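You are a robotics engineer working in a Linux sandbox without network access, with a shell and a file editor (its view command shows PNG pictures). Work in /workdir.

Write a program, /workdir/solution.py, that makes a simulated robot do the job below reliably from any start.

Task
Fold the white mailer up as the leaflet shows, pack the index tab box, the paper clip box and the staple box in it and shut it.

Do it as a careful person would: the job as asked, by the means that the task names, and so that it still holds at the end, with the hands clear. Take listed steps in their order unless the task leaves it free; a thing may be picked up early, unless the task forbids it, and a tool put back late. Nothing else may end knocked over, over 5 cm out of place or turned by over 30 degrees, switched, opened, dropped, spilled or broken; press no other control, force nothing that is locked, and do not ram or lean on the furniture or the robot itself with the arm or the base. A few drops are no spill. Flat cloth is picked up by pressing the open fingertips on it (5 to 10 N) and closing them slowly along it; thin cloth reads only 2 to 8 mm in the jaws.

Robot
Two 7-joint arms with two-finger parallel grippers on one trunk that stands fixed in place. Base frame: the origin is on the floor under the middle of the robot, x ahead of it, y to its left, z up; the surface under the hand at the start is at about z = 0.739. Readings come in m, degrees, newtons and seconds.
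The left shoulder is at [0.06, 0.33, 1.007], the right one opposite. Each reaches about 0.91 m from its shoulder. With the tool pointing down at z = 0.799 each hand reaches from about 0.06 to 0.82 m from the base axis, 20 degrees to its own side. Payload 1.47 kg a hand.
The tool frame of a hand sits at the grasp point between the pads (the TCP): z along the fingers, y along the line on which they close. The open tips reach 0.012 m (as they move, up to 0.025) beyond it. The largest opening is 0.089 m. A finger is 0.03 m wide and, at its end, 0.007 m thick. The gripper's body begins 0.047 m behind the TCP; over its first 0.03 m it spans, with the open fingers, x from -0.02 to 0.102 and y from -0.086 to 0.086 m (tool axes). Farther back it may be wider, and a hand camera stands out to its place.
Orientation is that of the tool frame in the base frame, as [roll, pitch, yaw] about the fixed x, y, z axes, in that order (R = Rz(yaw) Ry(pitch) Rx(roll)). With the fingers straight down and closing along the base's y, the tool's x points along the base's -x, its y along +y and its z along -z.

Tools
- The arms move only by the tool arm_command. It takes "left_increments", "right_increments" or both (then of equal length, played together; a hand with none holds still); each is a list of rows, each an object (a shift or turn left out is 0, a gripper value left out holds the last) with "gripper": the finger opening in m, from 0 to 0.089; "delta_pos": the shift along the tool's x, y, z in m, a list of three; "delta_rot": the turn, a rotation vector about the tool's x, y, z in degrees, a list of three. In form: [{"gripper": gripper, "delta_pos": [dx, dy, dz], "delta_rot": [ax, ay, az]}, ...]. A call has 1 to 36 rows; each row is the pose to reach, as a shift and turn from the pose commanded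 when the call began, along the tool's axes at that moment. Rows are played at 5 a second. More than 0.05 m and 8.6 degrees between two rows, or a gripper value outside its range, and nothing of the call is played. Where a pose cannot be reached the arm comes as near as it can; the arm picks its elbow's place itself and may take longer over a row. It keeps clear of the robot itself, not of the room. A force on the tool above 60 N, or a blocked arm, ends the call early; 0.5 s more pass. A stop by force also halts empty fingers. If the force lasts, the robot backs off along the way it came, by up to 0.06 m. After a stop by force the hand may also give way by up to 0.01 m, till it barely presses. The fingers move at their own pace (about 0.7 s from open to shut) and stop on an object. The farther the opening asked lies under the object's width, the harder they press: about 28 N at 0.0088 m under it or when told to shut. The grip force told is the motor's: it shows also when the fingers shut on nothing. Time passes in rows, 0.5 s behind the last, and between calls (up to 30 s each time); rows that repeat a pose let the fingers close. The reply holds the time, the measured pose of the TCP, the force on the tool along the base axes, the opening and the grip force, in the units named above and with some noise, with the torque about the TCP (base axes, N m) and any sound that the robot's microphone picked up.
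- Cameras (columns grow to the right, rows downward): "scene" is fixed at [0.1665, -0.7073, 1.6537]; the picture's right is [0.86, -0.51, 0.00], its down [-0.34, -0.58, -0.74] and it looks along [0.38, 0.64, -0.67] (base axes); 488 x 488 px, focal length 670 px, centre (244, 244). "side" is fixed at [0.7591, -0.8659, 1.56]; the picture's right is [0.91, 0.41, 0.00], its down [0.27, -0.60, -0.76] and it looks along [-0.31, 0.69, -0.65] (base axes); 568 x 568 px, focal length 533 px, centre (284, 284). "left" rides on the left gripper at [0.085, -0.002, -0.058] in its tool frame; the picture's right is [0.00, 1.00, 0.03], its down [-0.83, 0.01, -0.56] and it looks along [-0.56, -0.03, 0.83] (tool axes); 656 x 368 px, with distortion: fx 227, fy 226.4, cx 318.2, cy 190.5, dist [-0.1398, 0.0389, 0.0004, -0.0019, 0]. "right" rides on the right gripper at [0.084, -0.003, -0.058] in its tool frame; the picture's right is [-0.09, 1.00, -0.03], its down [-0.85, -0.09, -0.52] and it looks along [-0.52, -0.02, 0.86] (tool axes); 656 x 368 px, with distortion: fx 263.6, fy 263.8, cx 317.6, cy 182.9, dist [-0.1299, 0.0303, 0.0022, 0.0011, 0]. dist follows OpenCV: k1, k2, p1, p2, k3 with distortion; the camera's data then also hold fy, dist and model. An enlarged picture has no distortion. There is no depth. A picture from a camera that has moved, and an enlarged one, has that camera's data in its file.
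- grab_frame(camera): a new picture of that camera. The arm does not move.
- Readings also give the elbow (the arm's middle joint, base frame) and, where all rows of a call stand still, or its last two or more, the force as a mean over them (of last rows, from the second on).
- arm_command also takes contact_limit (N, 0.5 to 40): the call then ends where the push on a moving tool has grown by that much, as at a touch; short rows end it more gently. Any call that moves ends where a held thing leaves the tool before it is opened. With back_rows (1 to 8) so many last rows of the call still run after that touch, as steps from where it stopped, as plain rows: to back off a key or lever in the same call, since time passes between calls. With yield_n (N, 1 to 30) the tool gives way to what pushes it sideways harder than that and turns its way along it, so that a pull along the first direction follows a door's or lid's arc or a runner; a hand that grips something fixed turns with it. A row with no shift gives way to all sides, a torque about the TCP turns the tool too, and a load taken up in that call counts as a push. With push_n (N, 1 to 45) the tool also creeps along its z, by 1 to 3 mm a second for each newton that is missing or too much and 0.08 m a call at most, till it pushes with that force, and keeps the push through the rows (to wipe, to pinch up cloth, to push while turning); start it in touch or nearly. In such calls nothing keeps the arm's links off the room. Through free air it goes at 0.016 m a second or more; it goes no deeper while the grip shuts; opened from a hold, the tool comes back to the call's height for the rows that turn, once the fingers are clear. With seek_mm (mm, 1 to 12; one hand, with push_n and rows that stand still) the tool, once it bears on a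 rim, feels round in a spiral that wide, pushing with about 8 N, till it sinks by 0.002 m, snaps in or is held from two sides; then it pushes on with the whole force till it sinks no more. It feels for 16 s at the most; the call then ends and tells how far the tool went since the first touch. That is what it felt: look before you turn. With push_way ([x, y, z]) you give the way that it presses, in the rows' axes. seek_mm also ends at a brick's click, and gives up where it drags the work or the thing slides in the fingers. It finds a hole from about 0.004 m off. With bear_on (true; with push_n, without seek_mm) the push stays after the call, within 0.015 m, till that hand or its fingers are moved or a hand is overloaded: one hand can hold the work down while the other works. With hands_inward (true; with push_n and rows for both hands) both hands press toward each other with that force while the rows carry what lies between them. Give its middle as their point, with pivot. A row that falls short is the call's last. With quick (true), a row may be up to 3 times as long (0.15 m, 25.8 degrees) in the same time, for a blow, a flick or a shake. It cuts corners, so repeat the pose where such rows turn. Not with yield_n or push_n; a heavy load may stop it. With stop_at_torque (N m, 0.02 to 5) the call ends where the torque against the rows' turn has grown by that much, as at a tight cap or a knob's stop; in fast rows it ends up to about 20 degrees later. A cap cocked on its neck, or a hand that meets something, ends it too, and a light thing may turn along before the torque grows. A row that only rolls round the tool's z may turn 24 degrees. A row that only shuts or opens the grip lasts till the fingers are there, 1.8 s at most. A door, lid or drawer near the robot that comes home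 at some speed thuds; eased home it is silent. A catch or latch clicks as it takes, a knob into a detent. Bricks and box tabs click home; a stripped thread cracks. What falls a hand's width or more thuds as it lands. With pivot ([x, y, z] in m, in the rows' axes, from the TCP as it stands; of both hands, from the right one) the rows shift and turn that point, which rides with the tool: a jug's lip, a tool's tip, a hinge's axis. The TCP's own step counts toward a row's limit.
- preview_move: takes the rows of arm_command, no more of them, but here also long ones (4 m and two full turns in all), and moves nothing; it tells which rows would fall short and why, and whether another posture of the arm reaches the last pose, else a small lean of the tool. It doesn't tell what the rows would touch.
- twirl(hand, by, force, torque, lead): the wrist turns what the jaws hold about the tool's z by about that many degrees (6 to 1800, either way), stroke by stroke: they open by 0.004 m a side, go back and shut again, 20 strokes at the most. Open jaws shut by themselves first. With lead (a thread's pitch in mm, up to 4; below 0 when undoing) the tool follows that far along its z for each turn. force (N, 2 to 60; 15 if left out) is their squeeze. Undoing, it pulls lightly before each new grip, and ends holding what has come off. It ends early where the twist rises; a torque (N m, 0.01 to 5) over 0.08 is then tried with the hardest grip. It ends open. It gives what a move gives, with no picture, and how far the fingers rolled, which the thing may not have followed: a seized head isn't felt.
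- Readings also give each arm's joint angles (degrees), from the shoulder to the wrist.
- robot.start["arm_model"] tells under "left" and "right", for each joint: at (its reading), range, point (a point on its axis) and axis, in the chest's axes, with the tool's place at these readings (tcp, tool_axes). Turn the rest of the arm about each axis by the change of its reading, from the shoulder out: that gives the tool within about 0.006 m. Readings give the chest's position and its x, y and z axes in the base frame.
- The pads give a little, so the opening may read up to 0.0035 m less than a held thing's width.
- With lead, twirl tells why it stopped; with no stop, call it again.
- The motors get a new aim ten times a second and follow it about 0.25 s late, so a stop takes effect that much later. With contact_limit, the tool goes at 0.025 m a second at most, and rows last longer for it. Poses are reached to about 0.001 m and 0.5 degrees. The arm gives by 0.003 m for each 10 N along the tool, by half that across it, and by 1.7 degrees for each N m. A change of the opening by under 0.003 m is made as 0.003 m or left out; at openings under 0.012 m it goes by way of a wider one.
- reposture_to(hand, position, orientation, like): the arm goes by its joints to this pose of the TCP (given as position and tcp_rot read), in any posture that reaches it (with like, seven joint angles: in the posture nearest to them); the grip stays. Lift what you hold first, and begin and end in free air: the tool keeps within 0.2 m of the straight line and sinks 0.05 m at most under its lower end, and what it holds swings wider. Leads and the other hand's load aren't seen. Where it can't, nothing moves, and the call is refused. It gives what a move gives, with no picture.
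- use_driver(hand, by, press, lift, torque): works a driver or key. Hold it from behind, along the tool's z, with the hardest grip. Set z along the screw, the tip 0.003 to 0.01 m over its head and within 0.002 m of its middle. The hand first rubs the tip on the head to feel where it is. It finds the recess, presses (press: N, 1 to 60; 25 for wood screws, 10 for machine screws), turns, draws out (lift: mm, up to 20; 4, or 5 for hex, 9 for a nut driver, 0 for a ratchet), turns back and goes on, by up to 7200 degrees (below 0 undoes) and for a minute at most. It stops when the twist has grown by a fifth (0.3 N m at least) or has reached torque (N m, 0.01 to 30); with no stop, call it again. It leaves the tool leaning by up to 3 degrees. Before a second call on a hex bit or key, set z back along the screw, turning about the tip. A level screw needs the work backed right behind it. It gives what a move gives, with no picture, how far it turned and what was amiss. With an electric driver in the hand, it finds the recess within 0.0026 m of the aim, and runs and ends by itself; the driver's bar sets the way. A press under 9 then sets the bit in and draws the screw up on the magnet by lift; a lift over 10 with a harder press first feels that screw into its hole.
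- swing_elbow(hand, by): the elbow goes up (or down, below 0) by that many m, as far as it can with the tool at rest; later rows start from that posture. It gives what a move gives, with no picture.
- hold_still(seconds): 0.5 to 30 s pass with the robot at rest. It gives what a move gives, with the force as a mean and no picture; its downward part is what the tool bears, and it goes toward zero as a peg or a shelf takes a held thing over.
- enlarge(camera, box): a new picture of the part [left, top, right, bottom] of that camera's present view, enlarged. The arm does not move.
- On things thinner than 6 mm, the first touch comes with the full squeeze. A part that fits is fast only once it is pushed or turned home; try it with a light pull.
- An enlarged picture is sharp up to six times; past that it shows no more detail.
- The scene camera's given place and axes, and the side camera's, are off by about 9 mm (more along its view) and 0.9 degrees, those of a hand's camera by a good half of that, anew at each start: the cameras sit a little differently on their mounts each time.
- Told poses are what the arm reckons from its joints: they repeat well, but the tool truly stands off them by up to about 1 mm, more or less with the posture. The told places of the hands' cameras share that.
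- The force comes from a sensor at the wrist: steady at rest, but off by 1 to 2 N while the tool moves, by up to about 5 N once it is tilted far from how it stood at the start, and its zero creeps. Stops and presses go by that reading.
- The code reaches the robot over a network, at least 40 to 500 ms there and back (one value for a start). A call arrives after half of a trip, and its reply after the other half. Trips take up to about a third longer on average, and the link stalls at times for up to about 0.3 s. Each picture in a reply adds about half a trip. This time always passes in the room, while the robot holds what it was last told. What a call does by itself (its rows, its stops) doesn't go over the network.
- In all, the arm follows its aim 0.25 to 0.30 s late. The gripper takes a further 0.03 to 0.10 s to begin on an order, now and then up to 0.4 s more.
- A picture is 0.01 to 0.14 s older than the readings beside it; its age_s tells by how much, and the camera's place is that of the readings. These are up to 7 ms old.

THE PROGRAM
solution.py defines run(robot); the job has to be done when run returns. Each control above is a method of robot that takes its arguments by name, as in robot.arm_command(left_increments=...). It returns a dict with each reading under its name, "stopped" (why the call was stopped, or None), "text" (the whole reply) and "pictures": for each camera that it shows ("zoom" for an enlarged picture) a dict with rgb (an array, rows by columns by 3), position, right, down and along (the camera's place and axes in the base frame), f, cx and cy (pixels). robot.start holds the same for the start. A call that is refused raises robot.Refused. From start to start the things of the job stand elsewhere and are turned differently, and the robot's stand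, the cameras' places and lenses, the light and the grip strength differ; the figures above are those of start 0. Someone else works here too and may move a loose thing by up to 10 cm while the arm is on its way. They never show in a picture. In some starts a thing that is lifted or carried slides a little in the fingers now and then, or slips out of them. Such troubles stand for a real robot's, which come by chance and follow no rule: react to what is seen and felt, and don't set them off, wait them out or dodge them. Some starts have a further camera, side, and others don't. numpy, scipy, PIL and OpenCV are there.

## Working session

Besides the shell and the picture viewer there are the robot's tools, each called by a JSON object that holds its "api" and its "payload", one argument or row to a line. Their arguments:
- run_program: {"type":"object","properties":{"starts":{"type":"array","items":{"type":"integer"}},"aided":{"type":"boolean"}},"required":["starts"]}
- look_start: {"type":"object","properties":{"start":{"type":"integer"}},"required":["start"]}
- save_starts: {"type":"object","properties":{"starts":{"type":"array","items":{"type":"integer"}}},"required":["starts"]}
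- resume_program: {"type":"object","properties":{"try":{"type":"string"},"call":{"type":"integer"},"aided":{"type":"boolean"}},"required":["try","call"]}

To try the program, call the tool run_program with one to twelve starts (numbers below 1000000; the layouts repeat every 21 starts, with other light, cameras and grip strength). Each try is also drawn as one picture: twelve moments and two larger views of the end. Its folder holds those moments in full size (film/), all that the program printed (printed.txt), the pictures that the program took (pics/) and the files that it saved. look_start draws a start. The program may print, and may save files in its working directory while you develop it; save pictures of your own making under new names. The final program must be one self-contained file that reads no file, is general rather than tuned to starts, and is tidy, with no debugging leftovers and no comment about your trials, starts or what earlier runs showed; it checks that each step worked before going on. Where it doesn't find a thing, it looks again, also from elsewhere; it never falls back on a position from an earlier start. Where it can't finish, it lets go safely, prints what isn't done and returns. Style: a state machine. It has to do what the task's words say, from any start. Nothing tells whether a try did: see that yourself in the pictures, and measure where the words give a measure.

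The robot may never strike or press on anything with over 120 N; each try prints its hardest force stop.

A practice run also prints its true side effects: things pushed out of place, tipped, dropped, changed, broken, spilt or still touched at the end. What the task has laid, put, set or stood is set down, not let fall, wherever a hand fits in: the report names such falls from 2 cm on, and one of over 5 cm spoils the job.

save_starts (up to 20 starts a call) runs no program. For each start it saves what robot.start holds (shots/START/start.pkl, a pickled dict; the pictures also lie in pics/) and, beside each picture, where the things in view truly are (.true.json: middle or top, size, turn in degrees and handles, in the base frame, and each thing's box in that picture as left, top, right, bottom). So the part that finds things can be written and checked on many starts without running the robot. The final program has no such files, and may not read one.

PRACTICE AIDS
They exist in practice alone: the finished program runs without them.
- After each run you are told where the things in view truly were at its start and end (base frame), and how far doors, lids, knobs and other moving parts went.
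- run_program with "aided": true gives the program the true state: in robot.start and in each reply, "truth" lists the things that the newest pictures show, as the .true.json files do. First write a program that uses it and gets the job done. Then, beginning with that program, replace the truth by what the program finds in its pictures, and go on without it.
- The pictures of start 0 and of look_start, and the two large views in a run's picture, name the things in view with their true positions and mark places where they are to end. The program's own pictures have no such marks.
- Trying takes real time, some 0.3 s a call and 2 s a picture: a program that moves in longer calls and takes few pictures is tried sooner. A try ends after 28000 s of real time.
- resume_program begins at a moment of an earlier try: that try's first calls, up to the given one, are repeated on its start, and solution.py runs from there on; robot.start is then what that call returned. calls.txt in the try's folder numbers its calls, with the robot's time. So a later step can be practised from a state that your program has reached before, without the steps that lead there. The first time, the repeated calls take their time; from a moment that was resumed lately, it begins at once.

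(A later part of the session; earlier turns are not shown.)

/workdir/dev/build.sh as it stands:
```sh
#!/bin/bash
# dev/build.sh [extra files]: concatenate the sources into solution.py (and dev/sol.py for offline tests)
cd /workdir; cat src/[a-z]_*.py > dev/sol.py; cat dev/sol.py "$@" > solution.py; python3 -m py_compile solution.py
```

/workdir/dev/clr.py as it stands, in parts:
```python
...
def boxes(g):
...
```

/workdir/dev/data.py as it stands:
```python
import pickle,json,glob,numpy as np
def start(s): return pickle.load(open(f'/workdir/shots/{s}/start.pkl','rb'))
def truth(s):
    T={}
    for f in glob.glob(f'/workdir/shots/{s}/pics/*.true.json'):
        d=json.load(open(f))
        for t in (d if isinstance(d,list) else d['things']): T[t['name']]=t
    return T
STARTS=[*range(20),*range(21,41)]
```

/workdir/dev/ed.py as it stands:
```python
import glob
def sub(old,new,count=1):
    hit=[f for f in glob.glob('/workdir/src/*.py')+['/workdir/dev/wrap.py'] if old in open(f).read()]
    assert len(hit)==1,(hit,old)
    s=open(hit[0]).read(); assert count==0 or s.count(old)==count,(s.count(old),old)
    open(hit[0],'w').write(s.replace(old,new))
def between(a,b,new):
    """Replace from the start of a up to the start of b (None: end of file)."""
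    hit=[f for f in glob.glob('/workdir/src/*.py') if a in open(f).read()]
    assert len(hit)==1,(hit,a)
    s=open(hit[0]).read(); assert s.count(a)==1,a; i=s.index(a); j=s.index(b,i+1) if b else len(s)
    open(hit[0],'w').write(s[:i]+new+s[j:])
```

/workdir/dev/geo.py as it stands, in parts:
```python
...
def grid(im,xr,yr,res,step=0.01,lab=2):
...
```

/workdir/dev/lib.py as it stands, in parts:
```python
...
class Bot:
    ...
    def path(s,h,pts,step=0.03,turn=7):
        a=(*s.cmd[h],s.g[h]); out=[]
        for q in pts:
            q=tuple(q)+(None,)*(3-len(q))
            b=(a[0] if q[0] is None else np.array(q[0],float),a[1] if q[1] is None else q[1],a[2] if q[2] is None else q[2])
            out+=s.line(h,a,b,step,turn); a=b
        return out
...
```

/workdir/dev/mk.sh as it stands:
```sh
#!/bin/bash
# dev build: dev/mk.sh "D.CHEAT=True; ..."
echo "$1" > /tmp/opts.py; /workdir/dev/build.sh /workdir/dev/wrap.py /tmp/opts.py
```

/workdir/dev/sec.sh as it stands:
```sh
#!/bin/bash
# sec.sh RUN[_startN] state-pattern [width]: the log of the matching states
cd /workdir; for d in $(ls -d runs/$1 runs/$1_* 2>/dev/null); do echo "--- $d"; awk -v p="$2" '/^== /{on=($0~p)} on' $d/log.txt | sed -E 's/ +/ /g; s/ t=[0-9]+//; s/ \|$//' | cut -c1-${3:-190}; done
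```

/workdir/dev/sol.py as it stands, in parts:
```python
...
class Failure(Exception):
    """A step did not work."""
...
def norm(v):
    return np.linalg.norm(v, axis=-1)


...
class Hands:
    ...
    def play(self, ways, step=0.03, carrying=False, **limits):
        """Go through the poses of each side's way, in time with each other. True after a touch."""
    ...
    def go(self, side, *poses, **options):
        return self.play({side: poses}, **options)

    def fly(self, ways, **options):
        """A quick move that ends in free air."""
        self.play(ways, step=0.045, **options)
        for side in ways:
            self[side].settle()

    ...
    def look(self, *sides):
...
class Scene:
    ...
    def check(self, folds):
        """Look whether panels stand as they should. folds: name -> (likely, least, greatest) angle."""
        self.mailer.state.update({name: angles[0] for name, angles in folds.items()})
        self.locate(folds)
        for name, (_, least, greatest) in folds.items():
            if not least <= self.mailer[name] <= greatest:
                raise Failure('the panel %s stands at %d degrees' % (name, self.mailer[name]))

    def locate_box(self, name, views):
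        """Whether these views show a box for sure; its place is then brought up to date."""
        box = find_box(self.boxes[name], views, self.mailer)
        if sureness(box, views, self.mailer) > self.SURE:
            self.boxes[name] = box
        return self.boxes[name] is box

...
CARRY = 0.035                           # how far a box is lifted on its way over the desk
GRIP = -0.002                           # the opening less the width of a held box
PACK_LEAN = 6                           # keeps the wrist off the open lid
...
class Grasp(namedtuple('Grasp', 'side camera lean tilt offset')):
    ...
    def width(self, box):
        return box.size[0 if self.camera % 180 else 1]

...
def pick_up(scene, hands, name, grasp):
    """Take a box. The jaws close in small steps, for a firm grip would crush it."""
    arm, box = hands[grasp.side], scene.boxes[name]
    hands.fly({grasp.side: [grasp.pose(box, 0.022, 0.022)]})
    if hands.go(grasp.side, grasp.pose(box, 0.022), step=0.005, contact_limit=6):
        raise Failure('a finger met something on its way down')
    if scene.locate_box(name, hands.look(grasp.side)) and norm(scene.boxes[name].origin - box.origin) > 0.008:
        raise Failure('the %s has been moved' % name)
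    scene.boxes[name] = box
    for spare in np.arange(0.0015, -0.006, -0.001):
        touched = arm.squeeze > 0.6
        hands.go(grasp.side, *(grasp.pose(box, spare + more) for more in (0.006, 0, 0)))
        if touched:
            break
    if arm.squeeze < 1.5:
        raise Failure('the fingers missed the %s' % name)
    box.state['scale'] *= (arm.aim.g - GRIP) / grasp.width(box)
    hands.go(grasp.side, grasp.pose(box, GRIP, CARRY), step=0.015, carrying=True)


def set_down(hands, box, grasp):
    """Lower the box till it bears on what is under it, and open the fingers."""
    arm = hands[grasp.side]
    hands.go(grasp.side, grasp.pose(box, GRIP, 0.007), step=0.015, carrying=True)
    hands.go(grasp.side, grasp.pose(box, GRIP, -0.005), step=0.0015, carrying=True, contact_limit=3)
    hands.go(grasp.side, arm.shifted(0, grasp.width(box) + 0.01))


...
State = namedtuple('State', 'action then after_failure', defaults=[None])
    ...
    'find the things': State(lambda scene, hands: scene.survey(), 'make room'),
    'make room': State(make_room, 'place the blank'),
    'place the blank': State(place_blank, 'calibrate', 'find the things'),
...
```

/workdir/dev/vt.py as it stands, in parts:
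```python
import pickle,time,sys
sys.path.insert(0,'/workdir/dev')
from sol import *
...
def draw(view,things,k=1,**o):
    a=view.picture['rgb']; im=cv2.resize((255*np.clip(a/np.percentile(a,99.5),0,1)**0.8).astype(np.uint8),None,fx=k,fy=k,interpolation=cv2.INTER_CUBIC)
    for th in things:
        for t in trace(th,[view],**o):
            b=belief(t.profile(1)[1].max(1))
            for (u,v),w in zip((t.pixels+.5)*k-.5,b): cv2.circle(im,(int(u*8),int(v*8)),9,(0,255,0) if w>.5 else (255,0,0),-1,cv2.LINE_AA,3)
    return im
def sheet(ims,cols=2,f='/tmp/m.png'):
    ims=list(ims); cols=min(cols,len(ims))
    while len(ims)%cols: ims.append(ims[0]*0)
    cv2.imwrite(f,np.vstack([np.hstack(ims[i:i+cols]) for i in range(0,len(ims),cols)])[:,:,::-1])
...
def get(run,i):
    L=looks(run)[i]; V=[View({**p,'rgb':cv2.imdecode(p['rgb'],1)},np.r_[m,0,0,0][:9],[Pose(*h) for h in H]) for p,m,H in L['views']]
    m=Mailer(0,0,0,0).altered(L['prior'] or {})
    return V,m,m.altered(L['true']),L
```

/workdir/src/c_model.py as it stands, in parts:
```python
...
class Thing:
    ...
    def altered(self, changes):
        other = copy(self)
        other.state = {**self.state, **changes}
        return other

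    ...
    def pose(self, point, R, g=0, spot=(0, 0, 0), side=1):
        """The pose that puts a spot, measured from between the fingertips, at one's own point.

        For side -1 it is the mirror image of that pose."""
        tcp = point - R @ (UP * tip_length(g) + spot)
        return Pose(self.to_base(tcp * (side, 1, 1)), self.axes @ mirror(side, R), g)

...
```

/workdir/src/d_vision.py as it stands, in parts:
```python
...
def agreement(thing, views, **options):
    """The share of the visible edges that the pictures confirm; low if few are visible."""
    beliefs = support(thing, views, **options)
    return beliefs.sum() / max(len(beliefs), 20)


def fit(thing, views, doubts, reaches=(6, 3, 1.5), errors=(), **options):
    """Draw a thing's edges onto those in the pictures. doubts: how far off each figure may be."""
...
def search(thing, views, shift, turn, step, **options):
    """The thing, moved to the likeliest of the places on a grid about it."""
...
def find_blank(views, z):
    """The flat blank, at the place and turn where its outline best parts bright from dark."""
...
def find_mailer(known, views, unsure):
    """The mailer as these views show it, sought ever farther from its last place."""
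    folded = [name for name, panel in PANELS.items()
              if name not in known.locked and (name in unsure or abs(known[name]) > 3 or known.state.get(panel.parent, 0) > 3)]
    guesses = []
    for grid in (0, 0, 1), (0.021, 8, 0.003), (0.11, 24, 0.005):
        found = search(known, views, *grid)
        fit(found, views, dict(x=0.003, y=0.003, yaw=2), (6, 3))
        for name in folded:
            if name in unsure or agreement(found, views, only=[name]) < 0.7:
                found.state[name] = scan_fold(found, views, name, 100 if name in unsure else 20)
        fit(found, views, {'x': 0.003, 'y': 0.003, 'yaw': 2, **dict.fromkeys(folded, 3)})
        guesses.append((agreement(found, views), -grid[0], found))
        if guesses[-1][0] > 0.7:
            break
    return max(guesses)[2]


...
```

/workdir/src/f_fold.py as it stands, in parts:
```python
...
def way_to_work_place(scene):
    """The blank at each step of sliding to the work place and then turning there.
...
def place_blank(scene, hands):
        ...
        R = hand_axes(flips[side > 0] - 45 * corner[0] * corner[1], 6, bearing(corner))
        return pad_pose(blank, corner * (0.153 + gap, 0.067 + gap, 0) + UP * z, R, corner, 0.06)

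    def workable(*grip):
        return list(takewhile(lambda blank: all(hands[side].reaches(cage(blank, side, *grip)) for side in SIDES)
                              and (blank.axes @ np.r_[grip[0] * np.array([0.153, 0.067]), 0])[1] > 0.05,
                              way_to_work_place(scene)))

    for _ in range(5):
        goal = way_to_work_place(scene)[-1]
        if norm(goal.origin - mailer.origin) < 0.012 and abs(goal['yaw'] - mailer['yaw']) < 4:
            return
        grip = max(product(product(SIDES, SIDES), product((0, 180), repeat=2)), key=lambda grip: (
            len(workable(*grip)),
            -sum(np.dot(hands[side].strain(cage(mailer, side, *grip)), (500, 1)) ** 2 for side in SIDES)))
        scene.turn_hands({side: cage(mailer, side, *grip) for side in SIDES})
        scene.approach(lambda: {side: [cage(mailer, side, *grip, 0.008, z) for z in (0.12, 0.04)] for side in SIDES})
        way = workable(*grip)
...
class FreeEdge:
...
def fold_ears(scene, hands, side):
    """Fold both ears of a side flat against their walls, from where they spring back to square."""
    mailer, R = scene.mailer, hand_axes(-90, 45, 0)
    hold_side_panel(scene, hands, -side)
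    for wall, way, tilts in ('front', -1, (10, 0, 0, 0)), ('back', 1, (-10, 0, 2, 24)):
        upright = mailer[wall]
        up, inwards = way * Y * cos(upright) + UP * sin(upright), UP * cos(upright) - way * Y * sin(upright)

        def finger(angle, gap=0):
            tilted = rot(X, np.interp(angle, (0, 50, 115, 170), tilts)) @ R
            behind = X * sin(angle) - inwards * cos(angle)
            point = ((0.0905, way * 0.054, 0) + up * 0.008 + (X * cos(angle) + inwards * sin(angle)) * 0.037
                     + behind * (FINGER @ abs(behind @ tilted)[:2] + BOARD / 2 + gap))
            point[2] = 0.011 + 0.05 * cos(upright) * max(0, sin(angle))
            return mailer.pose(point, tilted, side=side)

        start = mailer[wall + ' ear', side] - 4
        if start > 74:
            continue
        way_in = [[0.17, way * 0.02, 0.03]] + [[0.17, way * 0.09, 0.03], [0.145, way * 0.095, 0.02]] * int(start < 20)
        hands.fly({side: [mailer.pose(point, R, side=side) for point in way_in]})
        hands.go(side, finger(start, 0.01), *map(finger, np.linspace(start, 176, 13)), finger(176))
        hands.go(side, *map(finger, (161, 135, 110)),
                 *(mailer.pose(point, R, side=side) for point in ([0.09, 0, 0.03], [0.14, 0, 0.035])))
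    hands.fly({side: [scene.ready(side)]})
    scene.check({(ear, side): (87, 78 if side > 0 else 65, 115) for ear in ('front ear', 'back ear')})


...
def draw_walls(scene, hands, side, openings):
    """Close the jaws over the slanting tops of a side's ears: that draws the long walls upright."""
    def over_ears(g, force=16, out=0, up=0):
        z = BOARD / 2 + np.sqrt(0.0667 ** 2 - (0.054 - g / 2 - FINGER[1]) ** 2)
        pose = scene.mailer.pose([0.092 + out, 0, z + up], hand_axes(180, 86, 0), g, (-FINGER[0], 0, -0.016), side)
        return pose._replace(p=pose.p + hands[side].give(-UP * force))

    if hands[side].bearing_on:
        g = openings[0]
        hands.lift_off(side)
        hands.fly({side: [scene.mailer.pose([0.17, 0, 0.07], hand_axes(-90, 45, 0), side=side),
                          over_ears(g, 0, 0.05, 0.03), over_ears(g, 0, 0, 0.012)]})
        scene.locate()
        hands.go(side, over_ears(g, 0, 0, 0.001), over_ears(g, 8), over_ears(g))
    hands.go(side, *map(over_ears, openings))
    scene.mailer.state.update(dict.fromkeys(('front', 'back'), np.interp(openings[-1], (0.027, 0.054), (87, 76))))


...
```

```bash
cd /workdir
PYTHONPATH=dev python3 - <<'EOF'
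from ed import *
sub("for point in ([0.09, 0, 0.03], [0.14, 0, 0.035])))","for point in ([0.075, 0, 0.05], [0.09, 0, 0.072], [0.13, 0, 0.065])))")
sub("hands.go(side, *map(finger, (161, 135, 110)),","hands.go(side, *map(finger, (161, 135)),")
sub("""    scene.check({(ear, side): (87, 78 if side > 0 else 65, 115) for ear in ('front ear', 'back ear')})""",
"""    scene.check({'front': (68, 55, 85), 'back': (67, 55, 85), ('front ear', side): (89, 78, 115), ('back ear', side): (89, 78, 115)})""")
sub("        if start > 74:","        if start > 76:")
sub("def over_ears(g, force=16, out=0, up=0):","def over_ears(g, force=27, out=0, up=0):")
sub("over_ears(g, 8), over_ears(g))","over_ears(g, 9), over_ears(g, 18), over_ears(g))")
EOF
dev/sec.sh 079_start12 'place the blank' 200 | grep -v -E 'feel_desk'; dev/build.sh; python3 - <<'EOF'
import sys; sys.path.insert(0,'/workdir/dev')
from vt import *
V,m,t,L=get('079_start12',-1)
print({k:round(m[k],3) for k in ('x','y','yaw')},{k:round(t[k],3) for k in t.state if abs(t[k])>.01})
f=find_mailer(m,V,()); print(agreement(m,V),agreement(f,V),agreement(t,V),f['x'],f['y'],f['yaw'])
for v in V:
    g=f.altered({}); fit(g,[v],dict(x=.005,y=.005,z=.005,yaw=2)); print(agreement(g,[v]),(g.origin-f.origin)*1000,g['yaw']-f['yaw'],v.errors*np.repeat([1e3,1,1e3],3))
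sheet([draw(v,[f]) for v in V])
EOF
```

```text
--- runs/079_start12
== place the blank call 54
#55 turn_hands L(-381.8 -133.3 156.1) F(0 -1 0) R(469.0 47.1 158.6) F(0 -0 0) o57.3
#56 unwind L(-220.3 45.3 156.0) F(-0 -0 0)
#57 unwind L(-219.3 46.2 159.6) F(-0 -0 0) o60.0
#58 unwind R(296.2 -46.1 158.7) F(0 0 -0) o57.3
#59 unwind R(297.7 -45.4 159.6) F(0 0 0) o60.5
#60 approach L(-139.2 53.6 42.0) F(-0 -0 0) o60.0 R(139.7 -55.1 43.3) F(0 0 0) o60.5
 look10 0.93 err(-0.4 -0.4 -0.0) 
#70 place_blank L(-50.5 74.9 4.5) F(-1 1 0) o60.5 R(71.2 -177.0 4.9) F(0 -1 0) o60.5 | x=469 y=21 yaw=-133
#71 place_blank L(-140.1 52.7 122.5) F(0 -0 -0) o60.0 R(140.5 -54.3 123.0) F(0 0 -0) o60.5
 look11 0.96 err(-0.3 0.3 -0.2) 
#74 rise L(-138.9 47.9 159.0) F(-0 -0 -0) o60.0 R(138.0 -68.6 159.6) F(-0 -0 -0) o60.5
#75 turn_hands L(-262.7 -68.1 160.4) F(0 -0 0) o60.0 R(304.0 87.7 160.0) F(-0 0 -0) o60.5
#76 unwind L(-211.5 -120.5 159.9) F(-0 -0 0) o60.0
#77 unwind L(-211.5 -121.1 158.8) F(-0 -0 1) o60.0
#78 unwind R(242.2 149.6 159.0) F(0 0 0) o60.5
#79 unwind R(241.7 150.0 160.4) F(-0 0 0) o60.5
#80 approach L(-140.0 -53.3 43.0) F(0 0 0) o60.0 R(140.5 53.1 42.7) F(0 0 0) o60.5
 look12 0.95 err(-0.2 -0.4 -0.0) 
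#91 place_blank L(-152.5 72.6 6.6) F(-1 -3 5) o60.5/1 R(92.9 -65.8 4.0) F(2 2 4) o60.8/2 | x=487 y=48 yaw=-177
#92 place_blank L(-140.1 -54.0 122.6) F(0 -0 -0) o60.0 R(140.5 54.7 122.4) F(-0 -0 0) o60.5
 look13 0.96 err(-0.9 0.2 0.3) 
#95 rise L(-149.4 -32.4 158.4) F(0 0 0) o60.0 R(140.1 50.4 159.0) F(-0 0 -0) o60.5
#96 turn_hands L(-159.0 -201.5 159.1) F(0 0 0) o60.0 R(153.8 298.4 159.2) F(-0 0 0) o60.5
#97 unwind L(122.2 -217.7 159.1) F(0 0 0) o60.0
#98 unwind L(122.0 -217.5 159.3) F(0 0 0) o60.0
#99 unwind R(-117.1 314.1 159.3) F(0 0 -0) o60.5
#100 unwind R(-116.3 313.3 159.6) F(0 0 0) o60.5
#101 approach L(139.7 -54.5 43.3) F(0 -0 0) o60.0 R(-140.4 53.9 44.7) F(0 0 0) o60.5
 look14 0.93 err(-0.4 -0.4 -0.1) 
#113 place_blank L(-94.0 -78.2 4.9) F(-0 -0 1) o60.0 R(11.7 179.2 3.8) F(-1 2 3) o60.5 | x=495 y=34 yaw=125
#114 place_blank L(139.1 -53.9 124.2) F(0 0 0) o60.0 R(-140.4 53.9 124.0) F(-0 0 0) o60.5 | x=493
 LOOK15 FAILED
!! FAILURE place the blank : the mailer is not seen as it should be
{'x': np.float64(0.53), 'y': np.float64(-0.0), 'yaw': np.float64(90.0)} {'x': 0.493, 'y': 0.033, 'z': np.float64(0.736), 'yaw': 124.0, 'front': -0.1, ('inner', 1): 0.1, ('rim', -1): -0.1, ('inner', -1): 0.1}
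0.1439181508050366 0.26282095137846095 0.9395393985818267 0.5072596659651997 -0.022251773687729414 86.34592254762153
0.3122495704294207 [-0.07 -0.58 -0.02] 0.29599255185226525 [-1.25  1.93  5.65 -0.08  0.09  0.01 -0.1   0.66  0.  ]
0.2176430817671644 [-0.06  0.4   0.4 ] -0.08232105295917336 [ 9.52  2.82  2.68 -0.27 -0.05  0.12  0.13 -0.65  0.  ]
```

View /tmp/m.png

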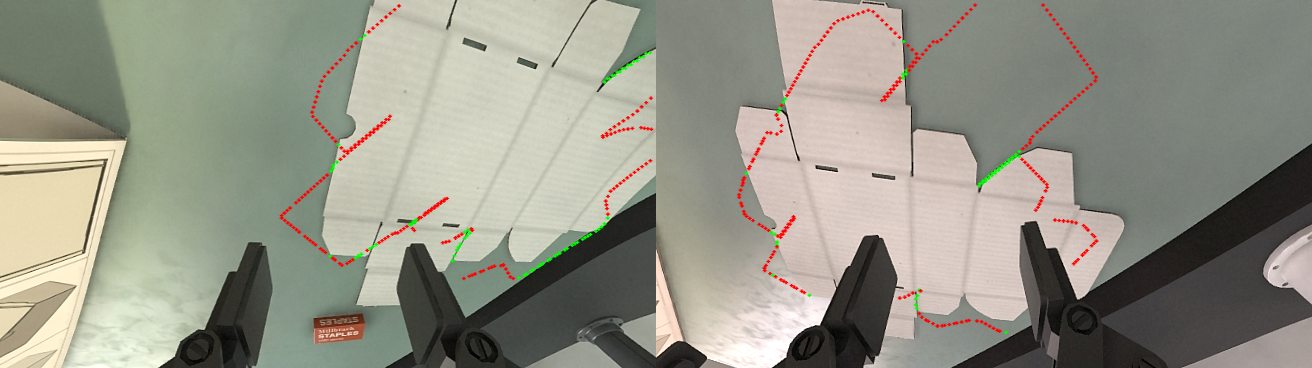

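```bash
cd /workdir; for d in runs/079_* runs/081_*; do echo "-- $d"; grep -E '^  box' $d/log.txt | sed -E 's/ +/ /g' | cut -c1-110; done; cat dev/grips.py | head -30
```

```text
-- runs/079_start0
 box4 index True 0.94 602 -236 739 err(-2.0 -1.3) 0.1 size -0.5 -0.3 0.0
 box5 index True 0.95 602 -236 739 err(-1.9 -0.8) 0.1 size 0.0 0.0 0.0
 box6 index True 0.95 659 -390 739 err(-0.8 0.6) -0.3 size -0.5 -0.3 0.0
 box7 paper True 0.93 719 -268 739 err(-1.3 0.1) -0.0 size -1.2 -0.9 -1.0
 box8 paper True 0.92 718 -268 739 err(-1.6 0.3) 0.1 size -0.7 -0.5 -1.0
 box9 paper True 0.94 512 -431 739 err(-1.4 0.9) 0.1 size -1.1 -0.8 -1.0
 box38 index True 0.95 659 -391 739 err(-0.7 -0.2) -0.2 size -0.8 -0.5 0.0
 box39 index True 0.94 659 -391 739 err(-0.9 -0.1) -0.4 size -0.5 -0.3 0.0
 box41 index True 0.92 444 -1 742 err(-0.6 -1.1) -0.4 size -0.3 -0.2 0.0
 box42 paper True 0.92 511 -432 739 err(-1.5 -0.2) 0.4 size -1.6 -1.1 -1.0
 box43 paper True 0.77 511 -432 739 err(-1.6 0.4) 0.3 size -0.9 -0.6 -1.0
 box45 paper True 0.94 443 -1 758 err(-2.1 -1.1) -0.3 size -1.3 -0.9 -1.0
 box46 stapl True 0.98 623 301 739 err(-0.6 0.9) -0.2 size -1.9 -1.3 1.0
 box47 stapl True 0.97 624 301 739 err(-0.4 0.9) -0.3 size -2.3 -1.5 1.0
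 box49 stapl True 0.98 443 1 776 err(-0.7 0.8) 0.7 size -1.4 -1.0 1.0
-- runs/079_start12
 box4 index True 0.94 878 -278 736 err(0.2 -1.3) -0.1 size -0.7 -0.5 1.0
 box5 index True 0.94 879 -279 736 err(0.5 -1.6) -0.1 size -0.9 -0.6 1.0
 box6 index True 0.94 700 -361 736 err(0.4 -1.8) 0.0 size -0.5 -0.4 1.0
 box7 paper True 0.96 650 -210 736 err(-0.9 -1.4) -0.4 size -1.0 -0.7 0.0
 box8 paper True 0.85 650 -210 736 err(-1.3 -0.5) -0.4 size -0.2 -0.2 0.0
 box9 paper True 0.95 560 -429 736 err(-0.2 -0.4) 0.1 size -0.6 -0.4 0.0
-- runs/079_start2
 box4 index True 0.96 771 -278 749 err(-0.0 -0.5) 0.1 size -1.3 -0.1 0.0
 box5 index True 0.95 771 -277 749 err(0.1 -0.5) 0.1 size -1.6 -0.2 0.0
 box6 index True 0.96 699 -379 749 err(0.4 -0.5) -0.2 size -1.0 0.1 0.0
 box7 stapl True 0.99 622 -222 749 err(0.1 -0.3) 0.5 size -1.9 -1.4 1.0
 box8 stapl True 0.98 622 -222 749 err(-0.0 -0.3) 0.3 size -1.7 -1.3 1.0
 box9 stapl True 0.99 420 -300 749 err(0.2 -0.4) 0.4 size -1.5 -1.2 1.0
-- runs/079_start4
 box4 index True 0.94 855 -114 732 err(-0.6 0.2) -0.7 size 0.6 -0.3 0.0
 box5 index True 0.95 855 -114 732 err(-0.9 0.1) -0.6 size 0.6 -0.3 0.0
 box6 index True 0.95 850 -112 732 err(-1.8 1.6) 0.3 size -5.7 -3.8 0.0
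 box7 index True 0.81 852 -112 732 err(-0.1 2.0) 0.5 size 0.2 -0.5 0.0
 box8 index True 0.77 849 -113 732 err(-3.0 0.7) 0.2 size -4.9 -3.4 0.0
-- runs/079_start5
 box4 index True 0.94 885 -344 749 err(-0.7 -1.4) 0.3 size -0.2 0.2 0.0
 box5 index True 0.94 885 -344 749 err(-0.9 -1.4) 0.4 size -0.6 -0.0 0.0
 box6 index True 0.94 701 -342 749 err(-0.9 -2.3) 0.4 size 0.3 0.5 0.0
 box7 stapl True 0.98 414 -261 749 err(-0.9 -1.8) 0.0 size -0.4 -0.4 0.0
 box8 stapl True 0.95 415 -262 749 err(0.3 -2.7) 0.5 size 0.4 0.1 0.0
 box9 stapl True 0.98 391 -320 749 err(0.3 -1.4) -0.3 size -0.1 -0.2 0.0
-- runs/079_start7
 box4 index True 0.96 630 -316 737 err(0.5 0.2) 0.2 size -1.0 -0.5 1.0
 box5 index True 0.96 631 -316 737 err(0.8 0.2) 0.1 size -0.7 -0.3 1.0
 box6 index True 0.96 690 -321 737 err(0.6 0.1) -0.2 size 0.2 0.2 1.0
 box7 paper True 0.94 850 -167 737 err(-0.2 -0.3) -0.0 size -1.1 -1.1 0.0
 box8 paper True 0.96 850 -167 737 err(-0.1 -0.1) -0.1 size -0.7 -0.9 0.0
 box9 paper True 0.94 691 -452 737 err(0.7 0.4) -0.2 size -0.1 -0.5 0.0
-- runs/081_start0
 box4 index True 0.94 602 -235 739 err(-1.9 -0.5) 0.2 size 0.2 0.1 0.0
 box5 paper True 0.93 719 -268 739 err(-1.3 -0.2) 0.2 size -1.0 -0.7 -1.0
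 box6 stapl True 0.97 622 301 739 err(-2.1 0.5) -0.1 size -1.6 -1.0 1.0
-- runs/081_start12
 box4 index True 0.94 877 -279 737 err(-0.9 -1.7) 0.1 size -3.8 -2.2 1.0
 box5 paper True 0.96 650 -211 737 err(-1.2 -1.7) -0.5 size -1.0 -0.7 0.0
 box6 stapl True 0.98 388 297 737 err(0.3 1.4) -0.4 size -0.1 -0.3 0.0
-- runs/081_start4
 box4 index True 0.94 855 -114 732 err(-0.7 -0.0) -0.6 size 0.6 -0.3 0.0
 box5 paper True 0.98 652 347 732 err(0.8 1.1) -0.1 size -2.5 -2.0 1.0
 box6 stapl True 0.98 561 -269 732 err(-0.2 -0.6) -0.3 size -0.9 -0.4 1.0
-- runs/081_start9
 box4 index True 0.89 770 -411 741 err(-0.4 -0.2) -0.1 size 0.5 0.0 -1.0
 box5 index True 0.94 769 -411 741 err(-0.7 0.3) -0.2 size 0.2 -0.1 -1.0
 box6 paper True 0.92 814 -194 741 err(-0.4 0.1) 0.0 size 0.4 -0.1 0.0
 box7 stapl True 0.98 687 259 741 err(-1.0 1.5) 0.4 size -1.1 -0.5 -1.0
import sys,glob,pickle,re
for d in sorted(sum((glob.glob('/workdir/runs/%s_*'%a) for a in sys.argv[2:]),[])):
    try: L=pickle.load(open(d+'/looks.pkl','rb'))
    except Exception: continue
    T={}
    for l in L:
        for k,v in l['T'].items(): T.setdefault(k,v)
    name=None; seq=[]
    for line in list(open(d+'/log.txt'))+['end']:
        m=re.match(r'  box\d+ (\w+)',line)
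        if m: name=m.group(1); continue
        if ' pick_up' in line: seq.append(re.search(r' o(\S+)',line).group(1)+('!' if 'crack' in line else ''))
        elif seq:
            t=[v for k,v in T.items() if k.startswith(name) and k.endswith('box')]
            if re.match(sys.argv[1],name): print(d.split('/')[-1],name,t and ['%.1f'%(x*1000) for x in t[0]['size']],' '.join(seq[2:]))
            seq=[]
```

```bash
cd /workdir; dev/sec.sh 079_start4 'make room' 170 | head -24; dev/sec.sh 079_start12 'make room' 170 | head -12
```

```text
--- runs/079_start4
== make room call 15
#16 hover_over L(65.3 522.7 243.0) F(-1 -0 0)
#17 unwind R(156.4 -173.2 191.3) F(-0 -0 0)
#18 unwind R(154.7 -170.1 195.6) F(-0 0 -0) o69.2
#19 hover_over R(175.3 -177.2 71.8) F(-0 -0 2) o69.2
 box4 index True 0.94 855 -114 732 err(-0.6 0.2) -0.7 size 0.6 -0.3 0.0
#21 pick_up R(172.1 -175.5 35.4) F(1 -0 2) o69.2
#22 pick_up R(170.5 -175.3 11.7) F(0 0 0) o69.2
 box5 index True 0.95 855 -114 732 err(-0.9 0.1) -0.6 size 0.6 -0.3 0.0
#24 pick_up R(171.7 -176.6 8.1) F(-0 -0 0) o50.2
#25 pick_up R(171.8 -176.6 8.0) F(-0 0 -0) o49.0
#26 pick_up R(171.9 -176.6 8.1) F(-0 -0 0) o48.3
#27 pick_up R(171.8 -176.7 8.0) F(-0 0 -0) o47.1 heard: crack stopped in row 3 (right hand): the held thing left the tool
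#28 pick_up R(174.0 -176.1 12.2) F(-0 0 0) o47.1
#29 pick_up R(174.5 -176.1 11.9) F(-0 -0 0) o46.4
#30 pick_up R(174.5 -176.3 11.8) F(-0 -0 0) o45.2/1
#31 pick_up R(174.5 -176.3 11.8) F(-0 -0 0) o45.2/2
#32 pick_up R(173.8 -176.1 46.9) F(-1 0 0) o44.5 | ind(852 -114 741 y179 t0)
#33 park R(-34.6 -217.0 47.2) F(-1 -0 -0) o47.1
#34 set_down R(-33.2 -216.8 19.8) F(-0 -0 -0) o47.1
#35 set_down R(-33.7 -216.6 8.0) F(-0 -0 0) o47.1 stopped in row 9 (right hand): TOUCH
#36 set_down R(-34.6 -215.8 9.6) F(-0 0 -0) o59.3
#37 park R(-34.9 -216.0 73.8) F(-0 0 -0) o59.3
--- runs/079_start12
== make room call 15
#16 hover_over L(-382.1 -131.5 240.6) F(-0 0 0)
#17 unwind R(319.9 336.0 190.6) F(0 0 0)
#18 unwind R(321.6 331.1 197.0) F(0 0 -0) o74.9
#19 hover_over R(319.7 353.6 67.9) F(0 0 -0) o74.9
 box4 index True 0.94 878 -278 736 err(0.2 -1.3) -0.1 size -0.7 -0.5 1.0
#21 pick_up R(320.8 351.4 38.2) F(1 0 -2) o74.9
#22 pick_up R(319.8 351.7 15.9) F(0 0 0) o74.9
 box5 index True 0.94 879 -279 736 err(0.5 -1.6) -0.1 size -0.9 -0.6 1.0
#24 pick_up R(319.1 354.0 12.0) F(0 0 0) o54.7
#25 pick_up R(319.1 354.2 11.9) F(0 -0 0) o54.1
```

```bash
cd /workdir; for d in runs/081_*; do echo "-- $d"; grep -vE '^#|^  box|^==' $d/log.txt | cut -c1-260; done; python3 dev/grips.py . 079
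```

```text
-- runs/081_start0
!! FAILURE make room : stop
-- runs/081_start12
!! FAILURE make room : stop
-- runs/081_start4
!! FAILURE make room : stop
-- runs/081_start9
!! FAILURE make room : stop
079_start0 index ['90.0', '50.0', '16.0'] 50.8 50.0 50.0/2 49.6/4 49.6/5
079_start0 paper ['76.0', '50.0', '18.0'] 50.3 49.6/1 49.6/2 49.6/3
079_start0 index ['90.0', '50.0', '16.0'] 50.8 50.0 50.0/1 49.6/5 49.6/5
079_start0 paper ['76.0', '50.0', '18.0'] 50.3 49.6 49.6/18 49.6/18 49.6/19
079_start0 stapl ['64.0', '37.0', '15.0'] 37.2 36.7/2 36.7/3 36.7/2
079_start12 index ['97.0', '54.0', '15.0'] 54.7 54.1 53.6/2 52.8/4 52.5/4
079_start12 paper ['73.0', '48.0', '17.0'] 48.3 48.0/2 48.0/18 48.0/18
079_start2 index ['84.0', '46.0', '16.0'] 47.1 46.5/1 46.5/2 46.5/2
079_start2 stapl ['69.0', '40.0', '15.0'] 40.3 40.0/1 39.7/4 39.7/4
079_start4 index ['87.0', '49.0', '16.0'] 50.2 49.0 48.3 47.1! 47.1 46.4 45.2/1 45.2/2 44.5
079_start4 index ['87.0', '49.0', '16.0'] 50.2 49.0 47.9 47.1 46.0 45.2/1 52.8
079_start5 index ['87.0', '48.0', '16.0'] 50.0 48.9 48.3/1 48.3/4 48.3/3
079_start5 stapl ['64.0', '37.0', '16.0'] 38.1 36.7 36.7/2 36.7/5 36.7/5
079_start7 index ['92.0', '51.0', '15.0'] 51.5 51.2/1 51.2/2 51.2/2
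079_start7 paper ['74.0', '49.0', '17.0'] 49.7 48.9/1 48.4/2 48.4/2
```

```bash
cd /workdir; for d in runs/081_*; do echo "-- $d"; cut -c1-230 $d/printed.txt | head -5; done
```

```text
-- runs/081_start0
-- runs/081_start12
-- runs/081_start4
-- runs/081_start9
```

```bash
cd /workdir; for d in runs/081_*; do echo "-- $d"; awk '/^  box/{printf "\n%s:",$2} /pick_up|exp|grip/{ if (match($0,/ o[0-9.]+\/[0-9]+/)) printf "%s", substr($0,RSTART,RLENGTH); if ($0~/crack/) printf " CRACK"}' $d/log.txt; echo; done | cut -c1-250; grep -c . runs/081_start0/log.txt; grep -E '^==' runs/081_start0/log.txt | cut -c1-400
```

```text
-- runs/081_start0

index: o50.0/2 o50.0/2 o50.0/2 o50.0/2 o50.0/3 o50.0/3 o49.6/4 o49.6/4 o49.6/5 o49.6/5 o49.6/5 o49.6/8 o49.6/8 o49.6/11
paper: o49.6/1 o49.6/2 o49.6/2 o49.6/3 o49.6/2 o49.6/18 o49.6/18 o49.6/18 o49.6/17 o49.6/17 o49.6/17 o49.6/16 o49.6/16 o49.6/17 o49.6/16
stapl: o36.4/2 o36.4/2 o36.4/2 o36.4/2 o36.4/2 o36.4/2 o36.4/2 o36.4/3 o36.4/5 o36.4/5 o36.4/5 o36.4/5 o36.4/5 o36.4/8 o36.4/10 o36.4/10 o36.0/15
-- runs/081_start12

index: CRACK
paper: o48.0/2 o48.0/2 o48.0/2 o48.0/3 o48.0/3 o48.0/16 o48.0/16 o48.0/18 o48.0/19 o48.0/16 o48.0/19 o48.0/16 o48.0/18 o48.0/17 o48.0/17 o48.0/22
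stapl: o39.7/1 o39.7/1 o39.7/1 o39.7/1 o39.2/2 o39.2/3 o38.1/16 o38.4/1 o38.1/1 o37.6/2 o37.6/4 o37.6/5 o36.8/8
-- runs/081_start4

index: o48.3/1 o48.3/1 o47.9/2 o47.9/1 o47.9/2 o47.9/2 o48.3/2 o47.9/3 o47.9/2 o47.9/2 o47.5/5 o47.5/5 o47.5/5 o47.5/5 o47.1/9
paper: o46.4/1 o46.4/27 o46.4/27 o46.4/27 o46.4/26 o46.4/27 o46.4/18 o46.4/16 o46.4/17 o46.4/18 o46.4/18 o46.4/18 o46.4/17 o46.4/18 o46.4/17 o46.4/19 o46.4/17 o46.4/16 o46.4/16
stapl: o35.3/2 o35.3/1 o35.3/2 o35.3/2 o35.3/1 o35.0/3 o35.0/2 o35.0/3 o35.0/4 o35.0/3 o35.0/5 o35.0/6 o35.0/6 o35.0/5 o35.0/7 o34.6/10 o34.6/11
-- runs/081_start9

index:
index: o48.1/1 o48.1/1 o48.1/2 o48.1/2 o48.1/2 o48.1/2 o48.1/2 o47.6/4 o47.6/2 o47.6/5 o47.6/5 o47.6/6 o47.6/6 o47.6/8 o47.6/10
paper: o48.8/2 o48.8/2 o48.8/1 o48.8/1 o48.8/2 o48.8/2 o48.8/2 o48.8/4 o48.8/4 o48.8/4 o48.8/4 o48.8/4 o48.8/20 o48.8/20
stapl: o39.1/1 o39.1/1 o39.1/2 o39.1/2 o39.1/2 o39.1/2 o38.9/4 o39.1/3 o38.9/4 o38.9/5 o38.9/4 o38.9/4 o38.9/6 o38.9/6 o38.9/8 o38.9/9 o38.9/12
97
== find the things call 0 t=0
== make room call 15 t=21
== time 156 real 173 cpu 12
```

```bash
cd /workdir
PYTHONPATH=dev python3 - <<'EOF'
from ed import *
sub("""        self.play(ways, step=0.045, **options)
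        for side in ways:""","""        self.play(ways, step=0.045)
        if any(norm(self[side].pose.p - self[side].aim.p) > 0.0025 for side in ways):
            self.play({side: [self[side].aim] for side in ways})
        for side in ways:""")
sub("def fly(self, ways, **options):","def fly(self, ways):")
sub("GRIP = -0.002  ","GRIP = -0.001  ")
between("    if scene.locate_box(name, hands.look(grasp.side)) and norm(","def set_down(",'''    if scene.locate_box(name, hands.look(grasp.side)) and norm(scene.boxes[name].origin - box.origin) > 0.008:
        raise Failure('the %s has been moved' % name)
    box.state['scale'] = max(box['scale'], scene.boxes[name]['scale'])
    scene.boxes[name] = box
    for spare in np.arange(0.0033, -0.006, -0.0003):
        touched = arm.squeeze > 0.7
        hands.go(grasp.side, *(grasp.pose(box, spare + more) for more in (0.004, 0, 0)))
        if touched and arm.squeeze > 1.4:
            break
    else:
        raise Failure('the fingers missed the %s' % name)
    box.state['scale'] *= (arm.aim.g - GRIP) / grasp.width(box)
    hands.go(grasp.side, grasp.pose(box, GRIP, CARRY), step=0.015, carrying=True)


''')
sub("""        if guesses[-1][0] > 0.7:
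            break
    return max(guesses)[2]""","""        if guesses[-1][0] > 0.7:
            break
    return max(guesses)[2]""")
sub("""        found = search(known, views, *grid)
        fit(found, views, dict(x=0.003, y=0.003, yaw=2), (6, 3))""","""        found = search(known, views, *grid) if folded or grid[0] < 0.1 else find_blank(views, known['z'])
        fit(found, views, dict(x=0.003, y=0.003, yaw=2), (6, 6, 3))""")
sub("""    for _ in range(5):
        goal = way_to_work_place(scene)[-1]""","""    for _ in range(8):
        goal = way_to_work_place(scene)[-1]""")
sub("State(make_room, 'place the blank'),","State(make_room, 'place the blank', 'find the things'),")
EOF
dev/mk.sh ""; python3 - <<'EOF'
import sys; sys.path.insert(0,'/workdir/dev')
from vt import *
V,m,t,L=get('079_start12',-1)
f=find_mailer(m,V,()); print(agreement(f,V),f['x'],f['y'],f['yaw'])
EOF
```

```text
0.9620873413402656 0.4929051152000444 0.03298226028940164 124.3960040670669
```

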